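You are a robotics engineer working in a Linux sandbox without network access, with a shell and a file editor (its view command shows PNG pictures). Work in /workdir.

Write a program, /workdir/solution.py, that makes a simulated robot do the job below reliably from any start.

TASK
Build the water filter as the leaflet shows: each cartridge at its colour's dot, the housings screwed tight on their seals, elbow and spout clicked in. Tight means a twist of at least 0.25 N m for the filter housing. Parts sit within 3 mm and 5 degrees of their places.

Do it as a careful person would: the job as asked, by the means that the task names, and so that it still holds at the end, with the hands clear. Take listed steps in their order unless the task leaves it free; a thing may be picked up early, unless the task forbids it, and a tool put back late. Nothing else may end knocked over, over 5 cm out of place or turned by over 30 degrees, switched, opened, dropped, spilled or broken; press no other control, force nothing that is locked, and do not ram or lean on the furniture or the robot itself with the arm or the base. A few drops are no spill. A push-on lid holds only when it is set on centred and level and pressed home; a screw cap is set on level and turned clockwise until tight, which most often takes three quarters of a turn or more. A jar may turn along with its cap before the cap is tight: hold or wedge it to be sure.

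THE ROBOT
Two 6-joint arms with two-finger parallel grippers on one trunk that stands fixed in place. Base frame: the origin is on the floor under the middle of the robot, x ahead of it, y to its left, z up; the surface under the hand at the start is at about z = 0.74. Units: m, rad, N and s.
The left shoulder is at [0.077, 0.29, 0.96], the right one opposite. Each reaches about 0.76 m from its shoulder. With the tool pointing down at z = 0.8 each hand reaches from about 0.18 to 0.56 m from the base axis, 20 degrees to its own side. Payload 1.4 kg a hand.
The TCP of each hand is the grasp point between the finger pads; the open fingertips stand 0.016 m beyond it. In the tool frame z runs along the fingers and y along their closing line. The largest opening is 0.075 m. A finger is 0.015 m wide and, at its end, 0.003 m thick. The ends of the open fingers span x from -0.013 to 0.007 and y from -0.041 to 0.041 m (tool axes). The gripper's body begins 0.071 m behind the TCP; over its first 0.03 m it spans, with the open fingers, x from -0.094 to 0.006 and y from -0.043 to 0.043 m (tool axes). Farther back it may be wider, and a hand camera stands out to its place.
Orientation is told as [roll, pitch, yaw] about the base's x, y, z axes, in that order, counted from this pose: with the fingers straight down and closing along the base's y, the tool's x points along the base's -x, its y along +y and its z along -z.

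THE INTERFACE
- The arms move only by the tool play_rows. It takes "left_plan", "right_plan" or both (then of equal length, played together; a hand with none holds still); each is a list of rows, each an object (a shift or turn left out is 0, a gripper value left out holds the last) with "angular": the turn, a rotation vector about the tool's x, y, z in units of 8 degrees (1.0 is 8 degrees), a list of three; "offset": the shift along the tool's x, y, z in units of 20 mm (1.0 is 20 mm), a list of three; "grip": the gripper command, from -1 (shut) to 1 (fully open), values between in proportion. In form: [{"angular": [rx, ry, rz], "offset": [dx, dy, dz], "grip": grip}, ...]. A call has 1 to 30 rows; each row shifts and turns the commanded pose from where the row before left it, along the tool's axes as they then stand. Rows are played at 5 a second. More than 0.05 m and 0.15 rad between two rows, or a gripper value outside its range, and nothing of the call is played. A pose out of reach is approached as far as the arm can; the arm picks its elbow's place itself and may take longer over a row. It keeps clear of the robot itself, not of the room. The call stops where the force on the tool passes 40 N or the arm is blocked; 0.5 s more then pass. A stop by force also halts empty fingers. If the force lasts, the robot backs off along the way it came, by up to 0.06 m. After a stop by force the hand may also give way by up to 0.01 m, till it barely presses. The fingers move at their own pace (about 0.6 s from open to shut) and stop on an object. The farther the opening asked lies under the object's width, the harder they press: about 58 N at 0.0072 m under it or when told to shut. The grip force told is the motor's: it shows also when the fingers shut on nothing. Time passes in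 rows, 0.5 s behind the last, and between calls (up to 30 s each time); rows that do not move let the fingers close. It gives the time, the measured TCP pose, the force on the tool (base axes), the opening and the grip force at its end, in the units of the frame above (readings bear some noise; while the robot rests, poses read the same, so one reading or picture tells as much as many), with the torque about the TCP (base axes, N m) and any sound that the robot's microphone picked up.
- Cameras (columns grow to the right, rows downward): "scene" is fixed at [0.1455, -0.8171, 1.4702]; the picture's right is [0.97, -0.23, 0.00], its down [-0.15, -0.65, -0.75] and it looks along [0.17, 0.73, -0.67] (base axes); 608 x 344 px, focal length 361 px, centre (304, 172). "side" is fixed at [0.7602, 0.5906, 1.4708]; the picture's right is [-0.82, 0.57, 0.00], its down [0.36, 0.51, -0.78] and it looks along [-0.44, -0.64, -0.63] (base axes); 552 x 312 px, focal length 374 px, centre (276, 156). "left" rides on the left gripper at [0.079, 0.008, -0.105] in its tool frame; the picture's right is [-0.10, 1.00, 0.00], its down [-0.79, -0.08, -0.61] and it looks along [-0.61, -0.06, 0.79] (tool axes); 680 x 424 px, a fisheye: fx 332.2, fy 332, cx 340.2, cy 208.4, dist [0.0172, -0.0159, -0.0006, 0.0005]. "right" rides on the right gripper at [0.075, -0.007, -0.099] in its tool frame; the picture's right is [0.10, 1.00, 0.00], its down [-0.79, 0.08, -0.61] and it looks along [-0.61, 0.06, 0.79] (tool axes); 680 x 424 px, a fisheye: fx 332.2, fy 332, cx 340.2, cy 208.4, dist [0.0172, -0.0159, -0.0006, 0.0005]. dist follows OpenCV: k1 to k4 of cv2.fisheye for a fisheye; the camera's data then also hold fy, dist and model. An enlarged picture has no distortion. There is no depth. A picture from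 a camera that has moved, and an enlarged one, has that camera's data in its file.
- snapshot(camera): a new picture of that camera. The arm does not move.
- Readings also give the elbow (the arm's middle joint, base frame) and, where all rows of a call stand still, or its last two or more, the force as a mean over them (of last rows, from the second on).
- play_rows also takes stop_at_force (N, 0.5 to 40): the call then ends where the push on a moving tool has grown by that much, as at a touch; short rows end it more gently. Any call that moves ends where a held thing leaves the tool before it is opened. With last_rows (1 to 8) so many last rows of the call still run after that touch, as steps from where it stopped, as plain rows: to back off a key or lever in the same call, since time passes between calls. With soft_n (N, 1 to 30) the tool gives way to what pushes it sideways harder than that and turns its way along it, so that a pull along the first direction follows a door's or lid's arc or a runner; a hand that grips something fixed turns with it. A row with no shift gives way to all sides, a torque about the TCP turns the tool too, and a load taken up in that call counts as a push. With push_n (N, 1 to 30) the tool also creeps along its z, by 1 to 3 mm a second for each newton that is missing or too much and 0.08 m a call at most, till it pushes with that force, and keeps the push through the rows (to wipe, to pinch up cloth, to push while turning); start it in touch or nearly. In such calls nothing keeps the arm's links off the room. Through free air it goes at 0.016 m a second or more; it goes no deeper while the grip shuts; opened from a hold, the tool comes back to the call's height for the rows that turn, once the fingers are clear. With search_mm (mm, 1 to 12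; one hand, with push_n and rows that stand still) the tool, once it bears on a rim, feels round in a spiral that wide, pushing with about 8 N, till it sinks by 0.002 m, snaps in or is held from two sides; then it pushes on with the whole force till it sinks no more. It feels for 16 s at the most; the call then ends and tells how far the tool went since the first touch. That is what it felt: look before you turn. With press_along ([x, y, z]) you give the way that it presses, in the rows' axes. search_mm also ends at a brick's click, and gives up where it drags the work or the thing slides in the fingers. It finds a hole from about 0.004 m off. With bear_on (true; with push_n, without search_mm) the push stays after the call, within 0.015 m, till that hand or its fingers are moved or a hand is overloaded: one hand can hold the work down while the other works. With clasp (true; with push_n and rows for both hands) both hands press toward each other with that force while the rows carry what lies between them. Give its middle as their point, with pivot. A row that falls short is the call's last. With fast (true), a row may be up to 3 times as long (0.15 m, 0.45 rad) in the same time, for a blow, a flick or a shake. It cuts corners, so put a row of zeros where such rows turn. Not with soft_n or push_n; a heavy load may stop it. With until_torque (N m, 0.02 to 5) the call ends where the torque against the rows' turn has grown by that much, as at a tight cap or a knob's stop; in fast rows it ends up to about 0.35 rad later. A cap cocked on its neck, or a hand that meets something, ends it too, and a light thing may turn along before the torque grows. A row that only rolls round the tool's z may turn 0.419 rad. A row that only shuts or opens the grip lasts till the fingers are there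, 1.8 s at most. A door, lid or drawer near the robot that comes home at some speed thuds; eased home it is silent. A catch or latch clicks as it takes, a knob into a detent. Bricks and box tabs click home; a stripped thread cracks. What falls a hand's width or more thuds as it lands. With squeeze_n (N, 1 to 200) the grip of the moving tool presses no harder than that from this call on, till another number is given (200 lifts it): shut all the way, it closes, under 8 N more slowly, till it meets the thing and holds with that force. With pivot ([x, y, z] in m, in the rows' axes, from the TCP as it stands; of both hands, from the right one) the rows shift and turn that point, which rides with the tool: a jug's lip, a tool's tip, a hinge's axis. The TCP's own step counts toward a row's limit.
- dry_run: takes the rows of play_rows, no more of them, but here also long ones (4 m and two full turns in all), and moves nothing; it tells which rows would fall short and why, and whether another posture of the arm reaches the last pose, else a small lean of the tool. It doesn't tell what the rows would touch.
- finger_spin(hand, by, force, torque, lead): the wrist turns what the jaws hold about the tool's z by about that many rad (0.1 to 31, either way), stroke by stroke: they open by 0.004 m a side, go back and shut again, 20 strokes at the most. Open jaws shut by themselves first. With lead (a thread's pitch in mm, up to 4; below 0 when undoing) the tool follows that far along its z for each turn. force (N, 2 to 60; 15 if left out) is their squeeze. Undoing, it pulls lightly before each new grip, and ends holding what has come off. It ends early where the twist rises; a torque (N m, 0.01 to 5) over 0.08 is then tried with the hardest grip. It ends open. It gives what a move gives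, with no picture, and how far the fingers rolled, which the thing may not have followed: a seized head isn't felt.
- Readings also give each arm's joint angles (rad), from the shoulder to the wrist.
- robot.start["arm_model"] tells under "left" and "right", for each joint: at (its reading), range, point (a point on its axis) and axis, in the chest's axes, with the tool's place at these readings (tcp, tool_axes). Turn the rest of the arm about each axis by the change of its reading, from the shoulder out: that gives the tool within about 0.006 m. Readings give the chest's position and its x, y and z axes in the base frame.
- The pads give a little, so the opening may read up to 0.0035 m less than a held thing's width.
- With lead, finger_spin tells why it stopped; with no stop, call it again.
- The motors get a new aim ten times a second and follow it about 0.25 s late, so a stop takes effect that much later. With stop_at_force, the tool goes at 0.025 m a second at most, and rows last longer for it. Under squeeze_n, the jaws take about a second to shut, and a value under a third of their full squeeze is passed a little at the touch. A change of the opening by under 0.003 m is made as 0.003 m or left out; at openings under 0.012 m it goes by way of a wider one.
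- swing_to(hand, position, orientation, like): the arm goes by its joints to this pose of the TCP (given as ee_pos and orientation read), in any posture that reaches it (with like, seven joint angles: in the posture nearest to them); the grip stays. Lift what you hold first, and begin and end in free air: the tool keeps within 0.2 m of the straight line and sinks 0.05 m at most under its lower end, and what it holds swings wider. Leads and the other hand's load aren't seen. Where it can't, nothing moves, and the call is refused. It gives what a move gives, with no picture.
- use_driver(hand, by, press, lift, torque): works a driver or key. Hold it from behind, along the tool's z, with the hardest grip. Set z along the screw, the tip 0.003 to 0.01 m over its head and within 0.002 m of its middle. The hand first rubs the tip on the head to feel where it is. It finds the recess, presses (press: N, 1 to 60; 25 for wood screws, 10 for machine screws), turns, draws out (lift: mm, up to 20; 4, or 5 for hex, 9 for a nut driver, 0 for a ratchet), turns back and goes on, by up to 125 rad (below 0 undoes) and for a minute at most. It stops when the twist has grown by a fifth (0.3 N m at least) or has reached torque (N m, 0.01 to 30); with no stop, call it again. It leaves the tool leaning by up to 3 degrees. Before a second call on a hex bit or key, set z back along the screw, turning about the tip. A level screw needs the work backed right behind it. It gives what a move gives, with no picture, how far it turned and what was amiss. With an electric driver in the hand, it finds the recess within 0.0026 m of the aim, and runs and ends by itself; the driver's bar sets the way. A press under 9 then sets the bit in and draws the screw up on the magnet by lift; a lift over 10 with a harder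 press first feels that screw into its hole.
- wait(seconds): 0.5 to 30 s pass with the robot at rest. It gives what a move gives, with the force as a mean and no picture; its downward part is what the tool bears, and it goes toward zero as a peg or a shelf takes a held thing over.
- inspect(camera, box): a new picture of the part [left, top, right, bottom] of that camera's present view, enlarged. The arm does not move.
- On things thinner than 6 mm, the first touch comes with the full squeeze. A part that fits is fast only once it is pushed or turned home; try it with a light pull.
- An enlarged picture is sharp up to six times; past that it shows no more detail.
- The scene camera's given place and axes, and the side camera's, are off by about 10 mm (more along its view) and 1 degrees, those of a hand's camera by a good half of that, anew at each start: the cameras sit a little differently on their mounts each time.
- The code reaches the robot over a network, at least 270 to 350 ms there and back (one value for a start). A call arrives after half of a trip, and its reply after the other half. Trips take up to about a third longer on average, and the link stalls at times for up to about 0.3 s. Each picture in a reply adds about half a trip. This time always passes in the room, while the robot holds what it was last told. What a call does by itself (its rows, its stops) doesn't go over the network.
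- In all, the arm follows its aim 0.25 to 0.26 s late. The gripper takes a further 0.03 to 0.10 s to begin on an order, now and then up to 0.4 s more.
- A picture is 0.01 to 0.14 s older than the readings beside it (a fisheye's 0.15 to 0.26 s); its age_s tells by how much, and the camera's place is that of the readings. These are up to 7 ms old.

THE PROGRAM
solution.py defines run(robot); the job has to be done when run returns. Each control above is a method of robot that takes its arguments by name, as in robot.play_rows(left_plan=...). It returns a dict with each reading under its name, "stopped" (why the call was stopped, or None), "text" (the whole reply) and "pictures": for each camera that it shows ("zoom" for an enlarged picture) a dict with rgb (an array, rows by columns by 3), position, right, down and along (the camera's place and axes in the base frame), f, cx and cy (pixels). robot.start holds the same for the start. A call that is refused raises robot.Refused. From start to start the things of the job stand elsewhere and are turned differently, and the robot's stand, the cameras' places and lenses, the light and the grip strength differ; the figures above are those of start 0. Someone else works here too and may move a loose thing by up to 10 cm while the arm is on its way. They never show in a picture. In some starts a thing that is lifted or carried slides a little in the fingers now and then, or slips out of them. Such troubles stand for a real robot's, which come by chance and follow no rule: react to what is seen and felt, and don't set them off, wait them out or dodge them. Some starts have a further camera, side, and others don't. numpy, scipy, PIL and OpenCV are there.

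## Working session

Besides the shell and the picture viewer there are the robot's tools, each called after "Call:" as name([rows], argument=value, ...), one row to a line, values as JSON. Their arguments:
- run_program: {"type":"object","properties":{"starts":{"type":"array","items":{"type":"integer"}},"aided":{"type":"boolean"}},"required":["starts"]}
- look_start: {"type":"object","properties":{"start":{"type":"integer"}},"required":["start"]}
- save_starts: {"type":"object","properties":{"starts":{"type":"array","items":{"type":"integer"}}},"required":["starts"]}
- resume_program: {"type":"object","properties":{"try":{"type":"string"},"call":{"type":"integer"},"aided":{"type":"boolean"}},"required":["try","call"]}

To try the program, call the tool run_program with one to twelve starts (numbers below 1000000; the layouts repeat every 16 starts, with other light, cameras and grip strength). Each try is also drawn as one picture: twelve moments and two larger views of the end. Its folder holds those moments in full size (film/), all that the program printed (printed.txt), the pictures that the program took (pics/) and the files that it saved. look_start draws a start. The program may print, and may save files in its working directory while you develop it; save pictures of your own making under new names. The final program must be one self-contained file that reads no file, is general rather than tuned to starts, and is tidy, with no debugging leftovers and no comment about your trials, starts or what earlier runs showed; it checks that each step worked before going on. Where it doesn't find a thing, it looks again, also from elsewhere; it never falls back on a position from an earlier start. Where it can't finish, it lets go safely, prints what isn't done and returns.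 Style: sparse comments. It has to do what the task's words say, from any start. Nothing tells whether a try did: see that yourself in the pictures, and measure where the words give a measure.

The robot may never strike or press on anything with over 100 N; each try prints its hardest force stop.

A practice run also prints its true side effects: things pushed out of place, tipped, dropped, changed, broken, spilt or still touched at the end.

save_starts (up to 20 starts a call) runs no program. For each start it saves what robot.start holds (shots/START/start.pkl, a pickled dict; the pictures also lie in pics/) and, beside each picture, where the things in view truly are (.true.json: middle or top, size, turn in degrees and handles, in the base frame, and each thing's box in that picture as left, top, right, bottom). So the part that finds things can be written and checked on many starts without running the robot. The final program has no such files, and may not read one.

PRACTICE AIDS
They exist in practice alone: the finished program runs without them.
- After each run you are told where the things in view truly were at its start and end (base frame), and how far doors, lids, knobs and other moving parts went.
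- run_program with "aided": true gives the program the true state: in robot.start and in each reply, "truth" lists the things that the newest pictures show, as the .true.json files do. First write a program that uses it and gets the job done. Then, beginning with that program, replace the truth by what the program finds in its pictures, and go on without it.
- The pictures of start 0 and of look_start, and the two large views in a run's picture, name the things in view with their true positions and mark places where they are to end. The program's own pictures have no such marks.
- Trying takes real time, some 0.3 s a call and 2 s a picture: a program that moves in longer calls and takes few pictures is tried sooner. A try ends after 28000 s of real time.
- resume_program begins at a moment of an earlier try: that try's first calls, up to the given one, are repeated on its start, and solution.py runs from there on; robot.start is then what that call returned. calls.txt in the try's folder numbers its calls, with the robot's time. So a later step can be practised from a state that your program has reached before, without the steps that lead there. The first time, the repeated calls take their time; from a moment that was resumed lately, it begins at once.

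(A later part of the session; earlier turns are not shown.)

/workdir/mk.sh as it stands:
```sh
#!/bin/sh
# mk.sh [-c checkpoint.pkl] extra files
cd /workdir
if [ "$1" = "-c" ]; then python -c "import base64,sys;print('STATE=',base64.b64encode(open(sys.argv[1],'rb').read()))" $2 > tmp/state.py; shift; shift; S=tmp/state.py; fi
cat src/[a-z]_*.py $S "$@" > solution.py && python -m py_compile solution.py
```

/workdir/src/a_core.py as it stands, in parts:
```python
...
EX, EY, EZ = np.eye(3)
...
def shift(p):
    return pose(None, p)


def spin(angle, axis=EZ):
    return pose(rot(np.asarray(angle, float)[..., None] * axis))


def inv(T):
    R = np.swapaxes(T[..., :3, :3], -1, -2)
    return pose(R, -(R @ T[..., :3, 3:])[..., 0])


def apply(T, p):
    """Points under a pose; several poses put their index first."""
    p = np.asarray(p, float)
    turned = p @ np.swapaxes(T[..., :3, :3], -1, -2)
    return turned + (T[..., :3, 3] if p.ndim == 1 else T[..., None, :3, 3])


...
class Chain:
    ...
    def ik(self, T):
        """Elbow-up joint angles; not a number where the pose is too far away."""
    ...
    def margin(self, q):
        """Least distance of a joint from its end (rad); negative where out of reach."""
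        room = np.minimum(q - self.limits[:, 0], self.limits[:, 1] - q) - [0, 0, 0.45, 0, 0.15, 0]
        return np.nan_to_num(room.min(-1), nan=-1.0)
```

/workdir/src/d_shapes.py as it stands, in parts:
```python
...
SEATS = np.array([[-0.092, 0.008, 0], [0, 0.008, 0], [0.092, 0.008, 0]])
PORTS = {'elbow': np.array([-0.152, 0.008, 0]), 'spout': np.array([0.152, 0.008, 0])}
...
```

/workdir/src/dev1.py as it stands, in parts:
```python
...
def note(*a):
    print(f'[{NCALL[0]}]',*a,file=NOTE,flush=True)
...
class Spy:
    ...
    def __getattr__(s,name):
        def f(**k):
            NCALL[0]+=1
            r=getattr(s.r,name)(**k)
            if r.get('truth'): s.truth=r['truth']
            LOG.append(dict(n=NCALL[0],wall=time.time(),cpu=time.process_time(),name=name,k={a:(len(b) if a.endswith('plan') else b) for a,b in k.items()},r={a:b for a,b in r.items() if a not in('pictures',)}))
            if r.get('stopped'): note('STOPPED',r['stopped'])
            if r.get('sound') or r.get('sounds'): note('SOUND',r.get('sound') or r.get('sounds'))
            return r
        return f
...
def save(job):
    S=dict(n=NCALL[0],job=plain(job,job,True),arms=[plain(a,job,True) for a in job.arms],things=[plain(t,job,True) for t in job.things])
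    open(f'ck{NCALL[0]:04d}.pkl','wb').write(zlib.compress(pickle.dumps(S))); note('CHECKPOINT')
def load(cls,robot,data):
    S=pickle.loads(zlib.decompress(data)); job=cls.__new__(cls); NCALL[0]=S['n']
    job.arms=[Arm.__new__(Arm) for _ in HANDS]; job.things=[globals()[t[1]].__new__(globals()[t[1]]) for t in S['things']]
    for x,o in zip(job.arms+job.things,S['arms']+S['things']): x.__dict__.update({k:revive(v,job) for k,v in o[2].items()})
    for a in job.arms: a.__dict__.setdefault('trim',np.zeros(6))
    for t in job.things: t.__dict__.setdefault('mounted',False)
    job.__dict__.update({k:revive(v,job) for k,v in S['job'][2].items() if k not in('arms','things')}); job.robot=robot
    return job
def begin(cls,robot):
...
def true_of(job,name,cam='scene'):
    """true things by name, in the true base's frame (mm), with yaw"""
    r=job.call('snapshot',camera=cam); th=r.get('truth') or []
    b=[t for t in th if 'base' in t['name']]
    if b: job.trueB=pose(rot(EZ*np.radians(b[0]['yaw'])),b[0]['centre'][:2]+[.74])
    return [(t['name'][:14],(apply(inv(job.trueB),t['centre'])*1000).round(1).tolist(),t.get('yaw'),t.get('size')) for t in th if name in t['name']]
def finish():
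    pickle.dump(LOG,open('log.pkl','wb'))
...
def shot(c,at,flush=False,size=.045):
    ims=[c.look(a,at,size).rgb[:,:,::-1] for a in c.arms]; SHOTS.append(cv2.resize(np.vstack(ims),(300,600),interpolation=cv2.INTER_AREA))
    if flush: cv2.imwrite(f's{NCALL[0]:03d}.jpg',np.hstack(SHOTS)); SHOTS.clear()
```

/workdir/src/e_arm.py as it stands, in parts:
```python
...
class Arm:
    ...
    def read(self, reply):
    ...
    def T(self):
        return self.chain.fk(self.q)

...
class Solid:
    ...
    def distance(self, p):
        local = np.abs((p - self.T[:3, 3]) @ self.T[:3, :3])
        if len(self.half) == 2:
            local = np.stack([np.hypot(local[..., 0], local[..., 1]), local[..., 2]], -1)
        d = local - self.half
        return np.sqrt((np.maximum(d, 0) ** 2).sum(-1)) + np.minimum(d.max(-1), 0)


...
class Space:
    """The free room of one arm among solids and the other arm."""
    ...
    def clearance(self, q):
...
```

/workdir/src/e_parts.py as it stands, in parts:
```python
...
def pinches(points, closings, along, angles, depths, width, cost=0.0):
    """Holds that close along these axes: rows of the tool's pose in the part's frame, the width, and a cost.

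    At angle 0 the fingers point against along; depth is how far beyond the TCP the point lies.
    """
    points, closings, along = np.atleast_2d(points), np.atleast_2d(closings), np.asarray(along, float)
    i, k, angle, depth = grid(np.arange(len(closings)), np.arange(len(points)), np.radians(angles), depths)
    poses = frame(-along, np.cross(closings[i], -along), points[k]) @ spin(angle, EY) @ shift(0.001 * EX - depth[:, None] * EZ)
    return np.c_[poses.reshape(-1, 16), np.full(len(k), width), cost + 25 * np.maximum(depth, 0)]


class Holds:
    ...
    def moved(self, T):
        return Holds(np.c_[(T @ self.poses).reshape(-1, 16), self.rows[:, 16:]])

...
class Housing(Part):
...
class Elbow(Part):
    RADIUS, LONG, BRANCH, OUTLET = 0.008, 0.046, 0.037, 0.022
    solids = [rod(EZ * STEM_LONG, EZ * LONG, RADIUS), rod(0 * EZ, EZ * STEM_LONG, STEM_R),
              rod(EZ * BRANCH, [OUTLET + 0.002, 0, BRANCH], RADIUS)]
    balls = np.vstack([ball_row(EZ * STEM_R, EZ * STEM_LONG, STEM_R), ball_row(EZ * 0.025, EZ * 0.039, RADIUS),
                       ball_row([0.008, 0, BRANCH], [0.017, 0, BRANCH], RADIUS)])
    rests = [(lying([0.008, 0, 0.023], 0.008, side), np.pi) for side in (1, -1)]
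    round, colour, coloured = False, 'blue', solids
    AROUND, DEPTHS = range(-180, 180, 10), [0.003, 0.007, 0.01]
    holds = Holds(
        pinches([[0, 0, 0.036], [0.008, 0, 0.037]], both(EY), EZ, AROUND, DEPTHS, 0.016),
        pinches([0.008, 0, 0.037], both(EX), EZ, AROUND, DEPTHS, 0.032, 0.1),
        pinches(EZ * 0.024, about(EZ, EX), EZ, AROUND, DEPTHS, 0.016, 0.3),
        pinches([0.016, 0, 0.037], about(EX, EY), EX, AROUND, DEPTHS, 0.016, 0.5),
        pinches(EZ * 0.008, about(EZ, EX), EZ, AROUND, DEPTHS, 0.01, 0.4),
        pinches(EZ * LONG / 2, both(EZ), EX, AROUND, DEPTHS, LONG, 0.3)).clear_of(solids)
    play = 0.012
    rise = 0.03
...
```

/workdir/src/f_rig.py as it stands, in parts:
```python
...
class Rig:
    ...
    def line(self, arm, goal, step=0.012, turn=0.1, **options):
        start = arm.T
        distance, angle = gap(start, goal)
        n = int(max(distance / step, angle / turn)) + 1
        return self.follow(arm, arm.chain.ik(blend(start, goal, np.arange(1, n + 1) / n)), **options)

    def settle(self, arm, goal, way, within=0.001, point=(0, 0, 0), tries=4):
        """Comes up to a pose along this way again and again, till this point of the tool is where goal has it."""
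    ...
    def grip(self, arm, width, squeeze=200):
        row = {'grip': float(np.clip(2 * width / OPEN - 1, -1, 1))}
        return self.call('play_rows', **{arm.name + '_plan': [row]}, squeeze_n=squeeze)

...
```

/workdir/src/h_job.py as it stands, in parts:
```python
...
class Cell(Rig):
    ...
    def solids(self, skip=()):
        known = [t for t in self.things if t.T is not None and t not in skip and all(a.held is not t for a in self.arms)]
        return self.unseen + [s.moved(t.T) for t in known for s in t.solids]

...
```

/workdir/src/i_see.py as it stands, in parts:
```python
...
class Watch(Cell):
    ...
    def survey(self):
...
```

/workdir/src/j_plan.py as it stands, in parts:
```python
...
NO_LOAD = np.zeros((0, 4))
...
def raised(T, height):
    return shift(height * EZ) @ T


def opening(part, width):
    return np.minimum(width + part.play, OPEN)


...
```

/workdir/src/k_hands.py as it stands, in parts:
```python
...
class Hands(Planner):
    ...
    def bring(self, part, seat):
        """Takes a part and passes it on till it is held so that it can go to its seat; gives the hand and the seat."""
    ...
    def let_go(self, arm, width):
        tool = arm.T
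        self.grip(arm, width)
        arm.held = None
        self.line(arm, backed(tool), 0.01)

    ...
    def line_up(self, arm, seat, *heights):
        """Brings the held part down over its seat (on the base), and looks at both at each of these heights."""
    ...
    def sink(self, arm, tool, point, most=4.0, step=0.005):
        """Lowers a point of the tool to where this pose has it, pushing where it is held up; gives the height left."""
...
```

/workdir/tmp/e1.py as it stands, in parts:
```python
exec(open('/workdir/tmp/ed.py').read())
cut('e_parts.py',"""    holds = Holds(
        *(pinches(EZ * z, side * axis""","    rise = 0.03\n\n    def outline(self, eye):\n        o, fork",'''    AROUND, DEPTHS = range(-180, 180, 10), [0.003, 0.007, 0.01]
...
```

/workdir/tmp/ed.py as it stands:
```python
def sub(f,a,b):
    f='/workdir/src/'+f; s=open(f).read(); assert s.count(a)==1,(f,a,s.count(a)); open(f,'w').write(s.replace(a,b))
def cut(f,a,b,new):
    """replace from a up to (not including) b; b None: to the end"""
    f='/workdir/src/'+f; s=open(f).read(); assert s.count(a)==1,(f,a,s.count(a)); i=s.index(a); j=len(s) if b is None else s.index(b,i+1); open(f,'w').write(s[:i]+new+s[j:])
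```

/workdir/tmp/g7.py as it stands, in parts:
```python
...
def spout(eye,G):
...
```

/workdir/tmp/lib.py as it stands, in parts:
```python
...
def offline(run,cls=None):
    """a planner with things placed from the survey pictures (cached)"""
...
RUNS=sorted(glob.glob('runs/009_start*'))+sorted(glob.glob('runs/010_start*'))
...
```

```bash
cd /workdir; cat > tmp/q3.py <<'EOF'
exec(open('/workdir/tmp/lib.py').read())
for r in RUNS:
    c=offline(r); p=c.elbow
    print(r[-2:],'elbow',apply(p.T,p.middle)[:2].round(2),'spout',apply(c.spout.T,c.spout.middle)[:2].round(2))
c=offline(RUNS[12]); p=c.elbow
print(p.T)
for t in c.things:
    if t.T is not None: print(t.name,apply(t.T,t.middle).round(3), round(min(s.moved(t.T).distance(apply(p.T,p.middle)) for s in t.solids),3))
q=c.right.chain.ik(p.T@p.holds.poses); m=c.right.chain.margin(q); print((m>.09).sum())
print(Space(c.right,[],None,0.03,NO_LOAD).clearance(q[m>.09]).max(), Space(c.right,c.solids([p]),None,0.03,NO_LOAD).clearance(q[m>.09]).max())
EOF
python tmp/q3.py; ls runs/010_start28 runs/010_start28/film | head -30
```

```text
16 elbow [ 0.42 -0.49] spout [ 0.48 -0.24]
17 elbow [ 0.39 -0.41] spout [ 0.48 -0.27]
18 elbow [ 0.44 -0.38] spout [ 0.48 -0.29]
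19 elbow [ 0.57 -0.37] spout [ 0.46 -0.24]
20 elbow [ 0.56 -0.31] spout [ 0.54 -0.2 ]
21 elbow [ 0.5  -0.44] spout [ 0.5 -0.3]
22 elbow [ 0.58 -0.31] spout [ 0.57 -0.21]
23 elbow [ 0.55 -0.42] spout [ 0.46 -0.32]
24 elbow [ 0.51 -0.32] spout [ 0.66 -0.3 ]
25 elbow [ 0.56 -0.26] spout [ 0.51 -0.15]
26 elbow [ 0.45 -0.32] spout [ 0.58 -0.25]
27 elbow [ 0.39 -0.29] spout [ 0.5  -0.17]
28 elbow [ 0.66 -0.43] spout [ 0.59 -0.34]
29 elbow [ 0.52 -0.42] spout [ 0.5  -0.29]
30 elbow [ 0.31 -0.36] spout [ 0.5  -0.32]
31 elbow [ 0.47 -0.46] spout [ 0.55 -0.37]
[[-0.2107 -0.      0.9775  0.6393]
 [ 0.9775 -0.      0.2107 -0.4398]
 [ 0.      1.      0.      0.748 ]
 [ 0.      0.      0.      1.    ]]
base [ 0.555 -0.089  0.74 ] 0.171
leaflet [ 0.73  -0.163  0.74 ] 0.097
white cartridge [ 0.358 -0.438  0.74 ] 0.283
black cartridge [ 0.404 -0.351  0.74 ] 0.248
green cartridge [ 0.439 -0.527  0.74 ] 0.224
seal [ 0.314 -0.176  0.749] 0.399
seal [ 0.318 -0.086  0.749] 0.454
seal [0.32  0.005 0.749] 0.521
elbow [ 0.66  -0.427  0.748] -0.0
housing [0.482 0.148 0.768] 0.567
housing [0.328 0.118 0.769] 0.574
housing [0.553 0.254 0.769] 0.639
spout [ 0.588 -0.34   0.746] 0.043
wooden rest [ 0.317 -0.086  0.74 ] 0.393
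444
-3.259377606446012e-05 -3.259377606446012e-05
runs/010_start28:
cal2.pkl
calls.txt
film
film.png
pics
printed.txt
solution.py
survey.pkl
things.pkl

runs/010_start28/film:
00_0s.png
01_12s.png
02_18s.png
03_31s.png
04_41s.png
05_53s.png
06_65s.png
07_77s.png
08_95s.png
09_107s.png
10_114s.png
11_121s.png
```

```bash
cd /workdir; python - <<'EOF'
exec(open('/workdir/tmp/ed.py').read())
sub('e_parts.py','range(-180, 180, 10), [0.003, 0.007, 0.01]\n','range(-180, 180, 10), [0.003, 0.007, 0.01, 0.0125]\n')
sub('e_parts.py','cost + 25 * np.maximum(depth, 0)]','cost + 3000 * depth ** 2]')
EOF
(python tmp/q2.py 12 13 e > tmp/o1.txt; python tmp/q2.py 0 8 d >> tmp/o1.txt &  python tmp/q2.py 8 16 d > tmp/o2.txt; wait); cat tmp/o1.txt tmp/o2.txt
```

```text
3956 1987
28 B 0.56 -0.09  121 e ends l 0 inf r 32 0.5 pick r[w32 p[8 9 28] a[0.0 -0.8 0.6] c[1.0 0.0 0.0]] > [w10 p[3 -2 8] a[-0.9 0.5 0.2] c[0.5 0.9 0.0]] > [w32 p[8 -9 41] a[0.0 0.9 -0.5] c[-1.0 0.0 0.0]] seat 0.1 7 s
3956 1987
16 B 0.55 0.07  -94 d ends l 34 0.2 r 43 0.1 pick r[w12 p[0 -10 129] a[0.0 1.0 -0.0] c[-1.0 0.0 0.0]] seat 0.2 0 s
17 B 0.46 0.02  129 d ends l 104 0.1 r 27 0.2 pick r[w12 p[0 -10 69] a[0.0 1.0 -0.0] c[-1.0 0.0 0.0]] > [w12 p[0 2 48] a[-0.0 -0.8 -0.6] c[-1.0 0.0 0.0]] seat 0.0 4 s
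18 B 0.49 -0.02  -90 d ends l 36 0.2 r 41 0.3 pick r[w12 p[0 -10 44] a[0.0 1.0 -0.0] c[-1.0 0.0 0.0]] > [w12 p[-3 -2 131] a[0.7 0.4 -0.5] c[-0.5 0.9 0.0]] seat 0.0 3 s
19 B 0.47 0.01   59 d ends l 44 0.1 r 20 0.6 pick r[w12 p[0 -10 69] a[0.0 1.0 -0.0] c[-1.0 0.0 0.0]] > [w12 p[3 2 47] a[-0.8 -0.5 -0.3] c[-0.5 0.9 0.0]] seat 0.2 3 s
20 B 0.48 0.05  -88 d ends l 31 0.2 r 30 0.2 pick r[w12 p[0 -10 42] a[0.0 1.0 0.2] c[-1.0 0.0 0.0]] > [w12 p[-3 -2 131] a[0.7 0.4 -0.5] c[-0.5 0.9 0.0]] seat 0.0 5 s
21 B 0.57 -0.04 -105 d ends l 30 0.2 r 40 0.2 pick r[w12 p[0 -10 42] a[0.0 1.0 0.2] c[-1.0 0.0 0.0]] > [w12 p[-4 -2 130] a[0.9 0.5 -0.2] c[-0.5 0.9 0.0]] seat 0.0 5 s
22 B 0.51 0.07  -82 d ends l 34 0.2 r 32 0.1 pick r[w12 p[0 -10 42] a[0.0 1.0 0.2] c[-1.0 0.0 0.0]] > [w12 p[-3 -2 131] a[0.7 0.4 -0.5] c[-0.5 0.9 0.0]] seat 0.0 5 s
23 B 0.42 -0.04  -88 d ends l 34 0.2 r 50 0.4 pick r[w12 p[0 -10 44] a[0.0 1.0 -0.0] c[-1.0 0.0 0.0]] > [w12 p[-3 -2 131] a[0.7 0.4 -0.5] c[-0.5 0.9 0.0]] seat 0.0 4 s
3956 1987
24 B 0.53 0.05  -73 d ends l 32 0.3 r 41 0.1 pick r[w12 p[0 -10 40] a[0.0 0.9 0.3] c[-1.0 0.0 0.0]] > [w12 p[-4 -2 130] a[0.8 0.5 -0.3] c[-0.5 0.9 0.0]] seat 0.0 4 s
25 B 0.45 0.17   75 d ends l 55 0.1 r 3 0.7 pick r[w12 p[0 -10 44] a[0.0 1.0 -0.0] c[-1.0 0.0 0.0]] > [w12 p[-3 0 103] a[0.5 -0.0 -0.9] c[0.0 1.0 0.0]] seat 0.0 5 s
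26 B 0.59 0.03  103 d ends l 39 0.1 r 27 0.2 pick r[w12 p[0 -10 42] a[0.0 1.0 0.2] c[-1.0 0.0 0.0]] > [w12 p[0 4 101] a[0.0 -0.9 -0.5] c[1.0 0.0 0.0]] seat 0.0 2 s
27 B 0.55 0.10   92 d ends l 32 0.1 r 8 0.6 pick r[w12 p[0 -10 44] a[0.0 1.0 -0.0] c[-1.0 0.0 0.0]] > [w12 p[0 4 101] a[0.0 -0.9 -0.5] c[1.0 0.0 0.0]] seat 0.1 3 s
28 B 0.56 -0.09  121 d ends l 75 0.1 r 43 0.1 pick r[w12 p[0 -10 67] a[0.0 1.0 0.2] c[-1.0 0.0 0.0]] > [w12 p[0 2 48] a[-0.0 -0.8 -0.6] c[-1.0 0.0 0.0]] seat 0.1 2 s
29 B 0.48 -0.01 -107 d ends l 43 0.2 r 39 0.4 pick r[w12 p[0 -10 44] a[0.0 1.0 -0.0] c[-1.0 0.0 0.0]] > [w12 p[-3 -2 131] a[0.7 0.4 -0.5] c[-0.5 0.9 0.0]] seat 0.0 4 s
30 B 0.47 -0.02  117 d ends l 89 0.1 r 40 0.2 pick r[w12 p[0 -10 69] a[0.0 1.0 -0.0] c[-1.0 0.0 0.0]] > [w12 p[0 2 48] a[-0.0 -0.8 -0.6] c[-1.0 0.0 0.0]] seat 0.1 3 s
31 B 0.39 -0.09  -85 d ends l 19 0.6 r 64 0.2 pick r[w12 p[0 -10 42] a[0.0 1.0 0.2] c[-1.0 0.0 0.0]] > [w12 p[-4 -2 130] a[0.8 0.5 -0.3] c[-0.5 0.9 0.0]] seat 0.0 5 s
```

```bash
cd /workdir; cat >> src/l_job.py <<'EOF'

    def plug_in(self, part, seat):
        arm, seat = self.bring(part, seat)
        self.grip(arm, 0)
        self.line_up(arm, seat, 0.026)
        tool, end = self.base.T @ seat @ arm.grasp, inv(arm.grasp)[:3, 3]
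        self.settle(arm, raised(tool, 0.022), -EZ, 0.0008, end)
        note('left', self.sink(arm, tool, end, 30))
        shot(self, apply(tool, end) + EZ * 0.02, True)
        self.let_go(arm, opening(part, arm.span))
        part.mounted, part.T = True, self.base.T @ seat
EOF
python - <<'EOF'
exec(open('/workdir/tmp/ed.py').read())
sub('dev1.py',"""            if r.get('sound') or r.get('sounds'): note('SOUND',r.get('sound') or r.get('sounds'))
""","""            for line in r.get('text','').splitlines():
                if any(w in line.lower() for w in ('click','sound','thud','heard','crack','microphone')): note('SOUND',line,[a for a in r if 'left' not in a and 'right' not in a])
""")
EOF
cat > exp8.py <<'EOF'
def run(robot):
    c=begin(Job,robot)
    try:
        c.survey()
        for k in range(3):
            g=Housing('ghost'); g.T=c.base.T@shift(SEATS[k]+EZ*.034); g.mounted=True; c.things.append(g)
        save(c)
    except Exception: note(traceback.format_exc()); print('EXC'); finish(); return
    for p,S in ((c.elbow,shift(PORTS['elbow']+EZ*.03)@spin(np.pi)),(c.spout,shift(PORTS['spout']+EZ*.03))):
        try:
            c.plug_in(p,S); note(true_of(c,p.name),true_of(c,'base')); save(c)
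        except Exception:
            note(traceback.format_exc()); print('EXC'); save(c); break
    finish()
EOF
sh mk.sh src/dev1.py exp8.py
```

```text
(no output)
```

Call:
run_program(starts=[20,27,16], aided=true)

```text
start 20: the program ran to its end; ended at 289 s after 141 calls; force stops 1, the hardest at 40 N; side effects: filter spout is still touched; picture: runs/041_start20/film.png
truly, at the start (base frame, m): water filter base middle [0.491, 0.054, 0.77], turned -89.0 degrees; red seal middle [0.36, 0.074, 0.751], turned -90.0 degrees; white filter cartridge middle [0.456, -0.34, 0.789], turned 118.0 degrees; red seal middle [0.36, -0.016, 0.751], turned -90.0 degrees; black filter cartridge middle [0.372, -0.185, 0.789], turned -150.0 degrees; red seal middle [0.36, -0.106, 0.751], turned -90.0 degrees; green filter cartridge middle [0.357, -0.326, 0.789], turned 12.0 degrees; filter housing middle [0.356, 0.335, 0.769], turned 27.0 degrees; filter housing middle [0.505, 0.492, 0.769], turned 94.0 degrees; filter housing middle [0.508, 0.314, 0.769], turned 20.0 degrees; swan-neck spout middle [0.558, -0.195, 0.747], turned -94.0 degrees; blue inlet elbow middle [0.569, -0.308, 0.748], turned -119.0 degrees; wooden rest middle [0.36, -0.016, 0.744], turned -90.0 degrees; leaflet middle [0.718, 0.142, 0.873], turned -91.0 degrees
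truly, at the end (base frame, m): water filter base middle [0.494, 0.055, 0.77], turned -90.0 degrees; red seal middle [0.36, 0.074, 0.751], turned -90.0 degrees; white filter cartridge middle [0.456, -0.34, 0.789], turned 118.0 degrees; red seal middle [0.36, -0.016, 0.751], turned -90.0 degrees; black filter cartridge middle [0.372, -0.185, 0.789], turned -150.0 degrees; red seal middle [0.36, -0.106, 0.751], turned -90.0 degrees; green filter cartridge middle [0.357, -0.326, 0.789], turned 12.0 degrees; filter housing middle [0.356, 0.335, 0.769], turned 27.0 degrees; filter housing middle [0.505, 0.492, 0.769], turned 94.0 degrees; filter housing middle [0.508, 0.314, 0.769], turned 20.0 degrees; swan-neck spout middle [0.505, -0.141, 0.868], turned -89.0 degrees; blue inlet elbow middle [0.501, 0.215, 0.794], turned -89.0 degrees; wooden rest middle [0.36, -0.016, 0.744], turned -90.0 degrees; leaflet middle [0.718, 0.142, 0.873], turned -91.0 degrees
EXC

start 27: the program ran to its end; ended at 150 s after 58 calls; force stops 0; side effects: none; picture: runs/041_start27/film.png
truly, at the start (base frame, m): water filter base middle [0.557, 0.096, 0.77], turned 91.0 degrees; red seal middle [0.265, 0.168, 0.751], turned -63.0 degrees; white filter cartridge middle [0.322, -0.278, 0.789], turned -138.0 degrees; red seal middle [0.306, 0.088, 0.751], turned -63.0 degrees; black filter cartridge middle [0.32, -0.138, 0.789], turned -153.0 degrees; red seal middle [0.347, 0.008, 0.751], turned -63.0 degrees; green filter cartridge middle [0.416, -0.382, 0.789], turned 91.0 degrees; filter housing middle [0.258, 0.289, 0.769], turned -139.0 degrees; filter housing middle [0.44, 0.453, 0.769], turned -37.0 degrees; filter housing middle [0.437, 0.306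, 0.769], turned -93.0 degrees; swan-neck spout middle [0.504, -0.178, 0.747], turned -96.0 degrees; blue inlet elbow middle [0.392, -0.291, 0.748], turned -68.0 degrees; wooden rest middle [0.306, 0.088, 0.744], turned -63.0 degrees
truly, at the end (base frame, m): water filter base middle [0.557, 0.096, 0.77], turned 91.0 degrees; red seal middle [0.265, 0.168, 0.751], turned -63.0 degrees; white filter cartridge middle [0.322, -0.278, 0.789], turned -138.0 degrees; red seal middle [0.306, 0.088, 0.751], turned -63.0 degrees; black filter cartridge middle [0.32, -0.138, 0.789], turned -153.0 degrees; red seal middle [0.347, 0.008, 0.751], turned -63.0 degrees; green filter cartridge middle [0.416, -0.382, 0.789], turned 91.0 degrees; filter housing middle [0.258, 0.289, 0.769], turned -139.0 degrees; filter housing middle [0.44, 0.453, 0.769], turned -37.0 degrees; filter housing middle [0.437, 0.306, 0.769], turned -93.0 degrees; swan-neck spout middle [0.504, -0.178, 0.747], turned -96.0 degrees; blue inlet elbow middle [0.392, -0.29, 0.748], turned -70.0 degrees; leaflet middle [0.748, 0.107, 0.873], turned -88.0 degrees; wooden rest middle [0.306, 0.088, 0.744], turned -63.0 degrees
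EXC

start 16: the program ran to its end; ended at 247 s after 105 calls; force stops 0; side effects: filter elbow is still touched; picture: runs/041_start16/film.png
truly, at the start (base frame, m): water filter base middle [0.56, 0.073, 0.77], turned -94.0 degrees; red seal middle [0.22, 0.035, 0.751], turned -86.0 degrees; white filter cartridge middle [0.27, -0.461, 0.789], turned 1.0 degrees; red seal middle [0.227, -0.054, 0.751], turned -86.0 degrees; black filter cartridge middle [0.313, -0.314, 0.789], turned 12.0 degrees; red seal middle [0.234, -0.144, 0.751], turned -86.0 degrees; green filter cartridge middle [0.337, -0.447, 0.789], turned 48.0 degrees; filter housing middle [0.292, 0.15, 0.769], turned -91.0 degrees; filter housing middle [0.327, 0.36, 0.769], turned 28.0 degrees; filter housing middle [0.426, 0.126, 0.769], turned 106.0 degrees; swan-neck spout middle [0.487, -0.237, 0.747], turned -93.0 degrees; blue inlet elbow middle [0.434, -0.491, 0.748], turned -124.0 degrees; wooden rest middle [0.227, -0.054, 0.744], turned -86.0 degrees
truly, at the end (base frame, m): water filter base middle [0.56, 0.074, 0.77], turned -94.0 degrees; red seal middle [0.22, 0.035, 0.751], turned -86.0 degrees; white filter cartridge middle [0.27, -0.461, 0.789], turned 1.0 degrees; red seal middle [0.227, -0.054, 0.751], turned -86.0 degrees; black filter cartridge middle [0.313, -0.314, 0.789], turned 12.0 degrees; red seal middle [0.234, -0.144, 0.751], turned -86.0 degrees; green filter cartridge middle [0.337, -0.447, 0.789], turned 48.0 degrees; filter housing middle [0.292, 0.15, 0.769], turned -91.0 degrees; filter housing middle [0.327, 0.36, 0.769], turned 28.0 degrees; filter housing middle [0.426, 0.126, 0.769], turned 106.0 degrees; swan-neck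 spout middle [0.487, -0.237, 0.747], turned -93.0 degrees; blue inlet elbow middle [0.58, 0.233, 0.794], turned -95.0 degrees; leaflet middle [0.746, -0.07, 0.873], turned -91.0 degrees; wooden rest middle [0.227, -0.054, 0.744], turned -86.0 degrees
EXC
```

```bash
cd /workdir; for s in 20 27 16; do echo == $s; grep -v '] base' runs/041_start$s/note.txt | cut -c1-220; ls runs/041_start$s | tr '\n' ' '; done
```

```text
== 20
[37] CHECKPOINT
[40] pick elbow right 0.92 [-1.1327 -0.2504  0.    ]
[44] seize [-0.4177 -0.5132 -0.1324 -1.488  -1.7331  4.2947] 0.0312 0.032
[46] gauge 0.74 47 [ 0.8785 -0.1994  0.7385 -4.0902 -8.2628 -1.4723] []
[48] gauge 0.81 47 [-0.1952 -0.0259  0.635   2.5168 -3.259   0.7802] []
[51] aim 0.7 44 [ 1.2305  1.9938 -0.693  -2.0578  3.2141 -1.8936]
[57] seize [-0.5962 -0.5935 -0.0964  0.2945 -6.7409  0.4908] 0.0153 0.016
[60] gauge 0.72 43 [ 0.3938  0.1546  0.5459  9.9948 -7.8955  3.0784] []
[66] gauge 0.69 244 [ -2.3778  -0.1029   1.8577 -14.4577 -52.7944  15.3853] [ 0.8105 -0.4668 -0.4312  0.0825 -1.1176 -0.0252  1.7905 -0.0024 -1.6713]
[68] sink 0.0 [ 0.3173  0.1368 18.7864] [3.2 0.1 2.4]
[69] sink 0.0 [ 0.3428  0.0381 16.1304] [1.6 0.7 2.2]
[70] sink 0.0 [ 0.28    0.4795 15.1623] [-1.9  0.   3.1]
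[71] sink 2.5 [-0.245   0.6758  5.815 ] [0.6 0.8 1.7]
[72] sink 0.0 [0.4104 0.5341 3.8875] [ 2.4 -0.8  2.2]
[73] sink 0.0 [-0.0306  0.0993  3.6168] [2.5 0.4 5.4]
[74] sink 2.5 [0.2116 0.4064 3.1081] [ 0.7 -0.6  6.7]
[75] sink 5.0 [0.1208 0.2201 2.6092] [2.2 0.5 9.7]
[76] sink 7.5 [0.1839 0.0719 1.8713] [-0.3  0.3 11.6]
[77] sink 10.0 [0.0512 0.3741 1.2123] [-1.4  0.1 12.5]
[78] sink 12.5 [-0.1563  0.6481  0.4537] [-3.1 -0.7 14.6]
[79] sink 15.0 [-0.0033  0.4958 -0.405 ] [ 0.  -1.1 16.7]
[80] sink 17.5 [-0.2119  0.3671 -1.1447] [ 0.2 -1.9 19.8]
[81] sink 20.0 [-0.6293 -0.1047 -1.4254] [-1.7 -0.3 21.3]
[82] SOUND heard: snap ['stopped', 'text', 'time_s', 'chest position', 'chest axes', 'heard', 'truth', 'pictures']
[82] sink 22.5 [-2.4772  0.0022 -4.177 ] [ 0.4 -1.6 25.3]
[83] sink 22.5 [-2.5144  0.0186 -4.4854] [-1.4 -1.2 24.6]
[84] sink 25.0 [-1.6943 -0.1896 -4.6122] [-4.  -0.4 26.1]
[85] sink 27.5 [-3.8759 -0.2022 -8.205 ] [ 4.  -1.8 28.8]
[86] sink 30.0 [-4.1238 -0.3787 -9.8605] [ 2.9 -0.9 33. ]
[86] left -0.009860509824727526
[89] STOPPED stopped in row 1 (left hand): the force on the tool passed its limit at 40 N (the readings are from after the stop); the commanded pose is now the measured one
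[92] [('blue inlet elb', [-160.0, 7.0, 54.0], -89.0, [0.032, 0.016, 0.046])] [('water filter b', [0.0, 0.0, 30.0], -90.0, [0.35, 0.11, 0.06])]
[92] CHECKPOINT
[95] pick spout right 0.63 [ 1.1068 -0.3075  0.    ]
[101] seize [ 0.532  -0.8068 -0.4128  2.7194  1.567  -1.4931] 0.0108 0.012
[103] gauge 0.55 63 [ 0.2042 -0.222   0.394  -0.4673  7.89    1.9804] []
[105] gauge 0.75 62 [  1.447    0.1164   0.4575  -1.6417 -12.846   -3.5491] []
[108] aim 0.72 94 [-0.4949  2.0951 -1.8141 -6.0133 -8.7982 -5.1498]
[116] seize [-0.9446 -1.9738 -2.1249  4.379  -3.4068  0.9797] 0.0114 0.012
[119] gauge 0.39 69 [ 0.4707 -0.0418  0.1406  3.4083 15.8999 -4.8035] []
[128] gauge 0.72 407 [-0.0532  0.9385  2.0989 26.2366 -6.7784  3.6889] [-0.5772  1.9686 -9.1003 -1.7263 -1.4282 -0.4629  0.7773  0.5302 -0.0695]
[131] sink 0.0 [-0.2199  0.288  17.287 ] [0.7 0.  1.5]
[132] sink 0.0 [ 0.072  -0.2067 13.426 ] [ 1.  -0.3  3.1]
[133] sink 0.0 [-0.8288 -0.5704  8.2476] [1.3 0.6 1.6]
[134] sink 0.0 [-1.0906 -0.5638  4.9527] [-1.   1.2  2.2]
[135] sink 0.0 [-0.8357 -0.7864  2.2989] [-0.3  0.2  2.4]
[136] sink 0.0 [-0.4839 -0.6946  2.1268] [-1.4  0.5  1.8]
[137] sink 2.5 [-0.7275 -1.3599  1.6669] [-3.   1.6  5. ]
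[138] sink 5.0 [-0.8982 -1.8814  1.2951] [ 0.7 -0.4  8.1]
[139] sink 7.5 [-0.7111 -2.36    0.945 ] [-2.2  1.2  9.6]
[140] sink 10.0 [-0.7876 -2.9161  0.3244] [-1.1  0.7 12. ]
[141] STOPPED stopped in row 2 (left hand): the arm was blocked; the commanded pose is now the measured one
[141] Traceback (most recent call last):
  File "solution.py", line 2430, in run
    c.plug_in(p,S); note(true_of(c,p.name),true_of(c,'base')); save(c)
    ~~~~~~~~~^^^^^
  File "solution.py", line 2331, in plug_in
    note('left', self.sink(arm, tool, end, 30))
                 ~~~~~~~~~^^^^^^^^^^^^^^^^^^^^
  File "solution.py", line 2149, in sink
    self.bear(arm, blend(arm.T, raised(tool, max(before - step, min(before, 0) - 0.002)), [0.5, 1]), point, force)
    ~~~~~~~~~^^^^^^^^^^^^^^^^^^^^^^^^^^^^^^^^^^^^^^^^^^^^^^^^^^^^^^^^^^^^^^^^^^^^^^^^^^^^^^^^^^^^^^^^^^^^^^^^^^^^^
  File "solution.py", line 2141, in bear
    return self.follow(arm, q, False, torque, **options)
           ~~~~~~~~~~~^^^^^^^^^^^^^^^^^^^^^^^^^^^^^^^^^^
  File "solution.py", line 1204, in follow
    reply = self.play(arm, aims, **options)
  File "solution.py", line 2404, in played
    try: return play(arm,aims,*a,**k)
                ~~~~^^^^^^^^^^^^^^^^^
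  File "solution.py", line 1185, in play
    raise Stopped(f"the {arm.name} arm was stopped: {reply['stopped']}")
<run_path>.Stopped: the left arm was stopped: stopped in row 2 (left hand): the arm was blocked; the commanded pose is now the measured one

[141] CHECKPOINT
calls.txt ck0037.pkl ck0092.pkl ck0141.pkl f046_gauge.jpg f048_gauge.jpg f051_aim.jpg f060_gauge.jpg f066_gauge.jpg f103_gauge.jpg f105_gauge.jpg f108_aim.jpg f119_gauge.jpg f128_gauge.jpg film film.png log.pkl note.txt pics printed.txt s088.jpg solution.py == 27
[48] CHECKPOINT
[51] pick elbow right 0.9 [ 0.3862 -0.1867  0.    ]
[56] seize [-0.4504  0.4442 -0.2921  1.9254 -3.929  -3.6179] 0.0145 0.01
[58] Traceback (most recent call last):
  File "solution.py", line 2430, in run
    c.plug_in(p,S); note(true_of(c,p.name),true_of(c,'base')); save(c)
    ~~~~~~~~~^^^^^
  File "solution.py", line 2326, in plug_in
    arm, seat = self.bring(part, seat)
                ~~~~~~~~~~^^^^^^^^^^^^
  File "solution.py", line 2031, in bring
    self.pick(part, *self.best_pick(part, ends))
    ~~~~~~~~~^^^^^^^^^^^^^^^^^^^^^^^^^^^^^^^^^^^
  File "solution.py", line 2050, in pick
    self.seize(arm, part, grasp, width)
    ~~~~~~~~~~^^^^^^^^^^^^^^^^^^^^^^^^^
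  File "solution.py", line 2066, in seize
    raise Lost(part)
<run_path>.Lost: <<run_path>.Elbow object at 0x7f996e0faa50>

[58] CHECKPOINT
calls.txt ck0048.pkl ck0058.pkl film film.png log.pkl note.txt pics printed.txt solution.py == 16
[51] CHECKPOINT
[55] pick elbow right 0.92 [-1.5279 -2.2194  0.    ]
[61] seize [-0.4177 -0.9923 -0.0855 -0.2725  4.6279  6.539 ] 0.0449 0.046
[63] gauge 0.88 49 [ 0.5015  0.1353  0.0611  1.8697  1.5894 -2.9018] []
[65] gauge 0.88 49 [-0.0903  0.1     0.2363  0.0149 -3.5903 -1.1359] []
[69] aim 1.0 16 [-1.3246 -2.1133  0.4783  0.3485  0.2277  2.5822]
[75] seize [ 0.0854  0.4996  0.2703 -4.2005 -2.7367  0.472 ] 0.0149 0.016
[78] gauge 0.84 48 [-0.2703  0.0638 -1.7193 -0.6288 10.1213 -4.0405] []
[87] gauge 0.85 227 [-0.2068 -0.3453 -0.6762 -1.8849 -1.2261 -6.6829] [ 0.3388 -0.2787 -1.6512 -0.2817 -0.9029 -0.2432  1.2173 -1.6069 -0.1926]
[92] sink 0.0 [ 0.1118 -0.1903 20.3143] [ 0.1 -0.1  1.5]
[93] sink 0.0 [-0.3634 -0.3389 15.5895] [-1.4  0.2  1.5]
[94] sink 0.0 [-0.0341 -0.4653 10.0959] [-0.6  0.3  1.6]
[95] sink 0.0 [-0.0371 -0.5903  5.8271] [0.5 0.5 2.5]
[96] sink 0.0 [ 0.1888 -0.3476  1.7393] [0.2 1.6 2.4]
[97] sink 0.0 [ 0.6324 -0.0377  1.3387] [-0.8  0.9  5.7]
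[98] sink 2.5 [1.0059 0.2386 1.3182] [1.6 1.4 7.3]
[99] sink 5.0 [1.0877 0.365  1.2832] [-3.1  0.5  8.1]
[100] sink 7.5 [1.278  0.984  1.0018] [-4.9  1.1  9.5]
[101] sink 10.0 [1.8054 0.6081 0.8279] [ 0.2  0.9 13.3]
[102] sink 12.5 [0.5909 1.3321 0.1213] [-4.4 -0.3 13. ]
[103] SOUND heard: snap ['stopped', 'text', 'time_s', 'chest position', 'chest axes', 'heard', 'truth', 'pictures']
[103] sink 15.0 [ 0.1385  1.3896 -1.6667] [ 2.8  1.5 18. ]
[104] sink 15.0 [ 1.6863  1.6761 -0.84  ] [-3.   0.4 16.8]
[105] STOPPED stopped in row 2 (left hand): the arm was blocked; the commanded pose is now the measured one
[105] Traceback (most recent call last):
  File "solution.py", line 2430, in run
    c.plug_in(p,S); note(true_of(c,p.name),true_of(c,'base')); save(c)
    ~~~~~~~~~^^^^^
  File "solution.py", line 2331, in plug_in
    note('left', self.sink(arm, tool, end, 30))
                 ~~~~~~~~~^^^^^^^^^^^^^^^^^^^^
  File "solution.py", line 2149, in sink
    self.bear(arm, blend(arm.T, raised(tool, max(before - step, min(before, 0) - 0.002)), [0.5, 1]), point, force)
    ~~~~~~~~~^^^^^^^^^^^^^^^^^^^^^^^^^^^^^^^^^^^^^^^^^^^^^^^^^^^^^^^^^^^^^^^^^^^^^^^^^^^^^^^^^^^^^^^^^^^^^^^^^^^^^
  File "solution.py", line 2141, in bear
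    return self.follow(arm, q, False, torque, **options)
           ~~~~~~~~~~~^^^^^^^^^^^^^^^^^^^^^^^^^^^^^^^^^^
  File "solution.py", line 1204, in follow
    reply = self.play(arm, aims, **options)
  File "solution.py", line 2404, in played
    try: return play(arm,aims,*a,**k)
                ~~~~^^^^^^^^^^^^^^^^^
  File "solution.py", line 1185, in play
    raise Stopped(f"the {arm.name} arm was stopped: {reply['stopped']}")
<run_path>.Stopped: the left arm was stopped: stopped in row 2 (left hand): the arm was blocked; the commanded pose is now the measured one

[105] CHECKPOINT
calls.txt ck0051.pkl ck0105.pkl f063_gauge.jpg f065_gauge.jpg f069_aim.jpg f078_gauge.jpg f087_gauge.jpg film film.png log.pkl note.txt pics printed.txt solution.py 
```

```bash
cd /workdir; cat tmp/mm.py; R=runs/041_start20; python tmp/mm.py 1400 $R/f051_aim.jpg $R/f060_gauge.jpg $R/f066_gauge.jpg $R/s088.jpg $R/f108_aim.jpg $R/f119_gauge.jpg $R/f128_gauge.jpg; python - <<'EOF'
import pickle
L=pickle.load(open('/workdir/runs/041_start20/log.pkl','rb'))
for l in L:
    if l['n'] in (82,89,141): print(l['r']['text'][:1500]); print(l['r'].get('heard'))
EOF
```

```text
import sys,cv2,numpy as np
fs=sys.argv[2:]; W=int(sys.argv[1])
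ims=[cv2.imread(f) for f in fs]; ims=[cv2.resize(i,None,fx=min(1,W/i.shape[1]),fy=min(1,W/i.shape[1]),interpolation=cv2.INTER_AREA) for i in ims]
rows=[[]];w=0
for i in ims:
    if w+i.shape[1]>1560 and rows[-1]: rows.append([]); w=0
    rows[-1].append(i); w+=i.shape[1]
R=[np.hstack([cv2.copyMakeBorder(i,0,max(j.shape[0] for j in r)-i.shape[0],0,0,0) for i in r]) for r in rows]
cv2.imwrite('/workdir/tmp/m.png',np.vstack([cv2.copyMakeBorder(r,0,0,0,max(x.shape[1] for x in R)-r.shape[1],0) for r in R]))
time_s: 183.6
left_ee_pos: [0.4965, 0.2158, 0.8066]
left_orientation: [0.056, -0.428, -1.637]
left_force: [0.4, -1.6, 25.3]
left_moment: [-0.09, 0.15, 0.06]
left_gripper_width: 0.015
left_grasp_force: 34.3
left_joint angles: [0.127, 0.737, 0.0, 1.508, 0.808, 1.148, -1.478]
left_elbow: [0.2562, 0.2749, 1.1561]
right_ee_pos: [0.4099, 0.1485, 0.87]
right_orientation: [-1.178, 0.517, 2.278]
right_force: [-1.5, -2.0, 2.4]
right_moment: [-0.04, 0.0, -0.08]
right_gripper_width: 0.0441
right_grasp_force: 0.1
right_joint angles: [1.133, 0.862, 0.0, 1.857, -0.737, 2.159, -1.885]
right_elbow: [0.153, -0.1001, 1.1321]
left joints allow a turn about the tool's z of: [0.524, -3.665]
chest position: [-0.0005, -0.0002, 0.9599]
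chest axes: [[1.0, 0.0, 0.0004], [0.0, 1.0, 0.0002], [-0.0004, -0.0002, 1.0]]
heard: snap
snap
time_s: 190.8
left_ee_pos: [0.4904, 0.2252, 0.7867]
left_orientation: [0.019, -0.384, -1.618]
left_force: [-0.6, 0.7, 2.7]
left_mean force: [0.64, 0.07, 33.2]
left_moment: [-0.02, -0.08, 0.0]
left_gripper_width: 0.0282
left_grasp_force: 0.0
left_joint angles: [0.124, 0.773, 0.0, 1.522, 0.794, 1.189, -1.48]
left_elbow: [0.2629, 0.2749, 1.149]
right_ee_pos: [0.4097, 0.1488, 0.8703]
right_orientation: [-1.178, 0.517, 2.278]
right_force: [-0.1, 1.0, -0.5]
right_mean force: [-1.48, -1.41, 1.86]
right_moment: [0.04, 0.0, 0.0]
right_gripper_width: 0.0441
right_grasp_force: 0.0
right_joint angles: [1.134, 0.86, 0.0, 1.855, -0.735, 2.159, -1.885]
right_elbow: [0.153, -0.1001, 1.1321]
left joints allow a turn about the tool's z of: [0.524, -3.665]
chest position: [-0.0002, -0.0, 0.9599]
chest axes: [[1.0, 0.0, 0.0001], [0.0, 1.0, 0.0], [-0.0001, 0.0, 1.0]]
stops so far: 1, the hardest at 40 N
stopped in row 1 (left hand): the force on the tool passed its limit at 40 N (the readings are from after the stop); the commanded pose is now the measured one
None
time_s: 289.0
left_ee_pos: [0.5001, -0.1026, 0.9195]
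left_orientation: [0.253, -1.096, -1.256]
left_force: [-0.4, -0.3, -0.4]
left_moment: [-0.12, -0.11, -0.02]
left_gripper_width: 0.0114
left_grasp_force: 32.9
left_joint angles: [0.689, 0.63, 0.0, 1.621, -0.206, 1.316, -0.257]
left_elbow: [0.1951, 0.189, 1.173]
right_ee_pos: [0.4914, -0.253, 0.9243]
right_orientation: [0.11, -0.55, 1.274]
right_force: [0.9, 0.5, 0.2]
right_moment: [0.05, -0.03, 0.03]
right_gripper_width: 0.0279
right_grasp_force: 0.0
right_joint angles: [-0.01, 0.644, 0.0, 1.203, 1.246, 1.014, -1.3]
right_elbow: [0.2391, -0.302, 1.1709]
left joints allow a turn about the tool's z of: [1.745, -2.269]
chest position: [-0.0001, -0.0, 0.9599]
chest axes: [[1.0, 0.0, 0.0], [0.0, 1.0, 0.0], [0.0, 0.0, 1.0]]
stops so far: 2, the hardest at 40 N
stopped in row 2 (left hand): the arm was blocked; the commanded pose is now the measured one
None
```

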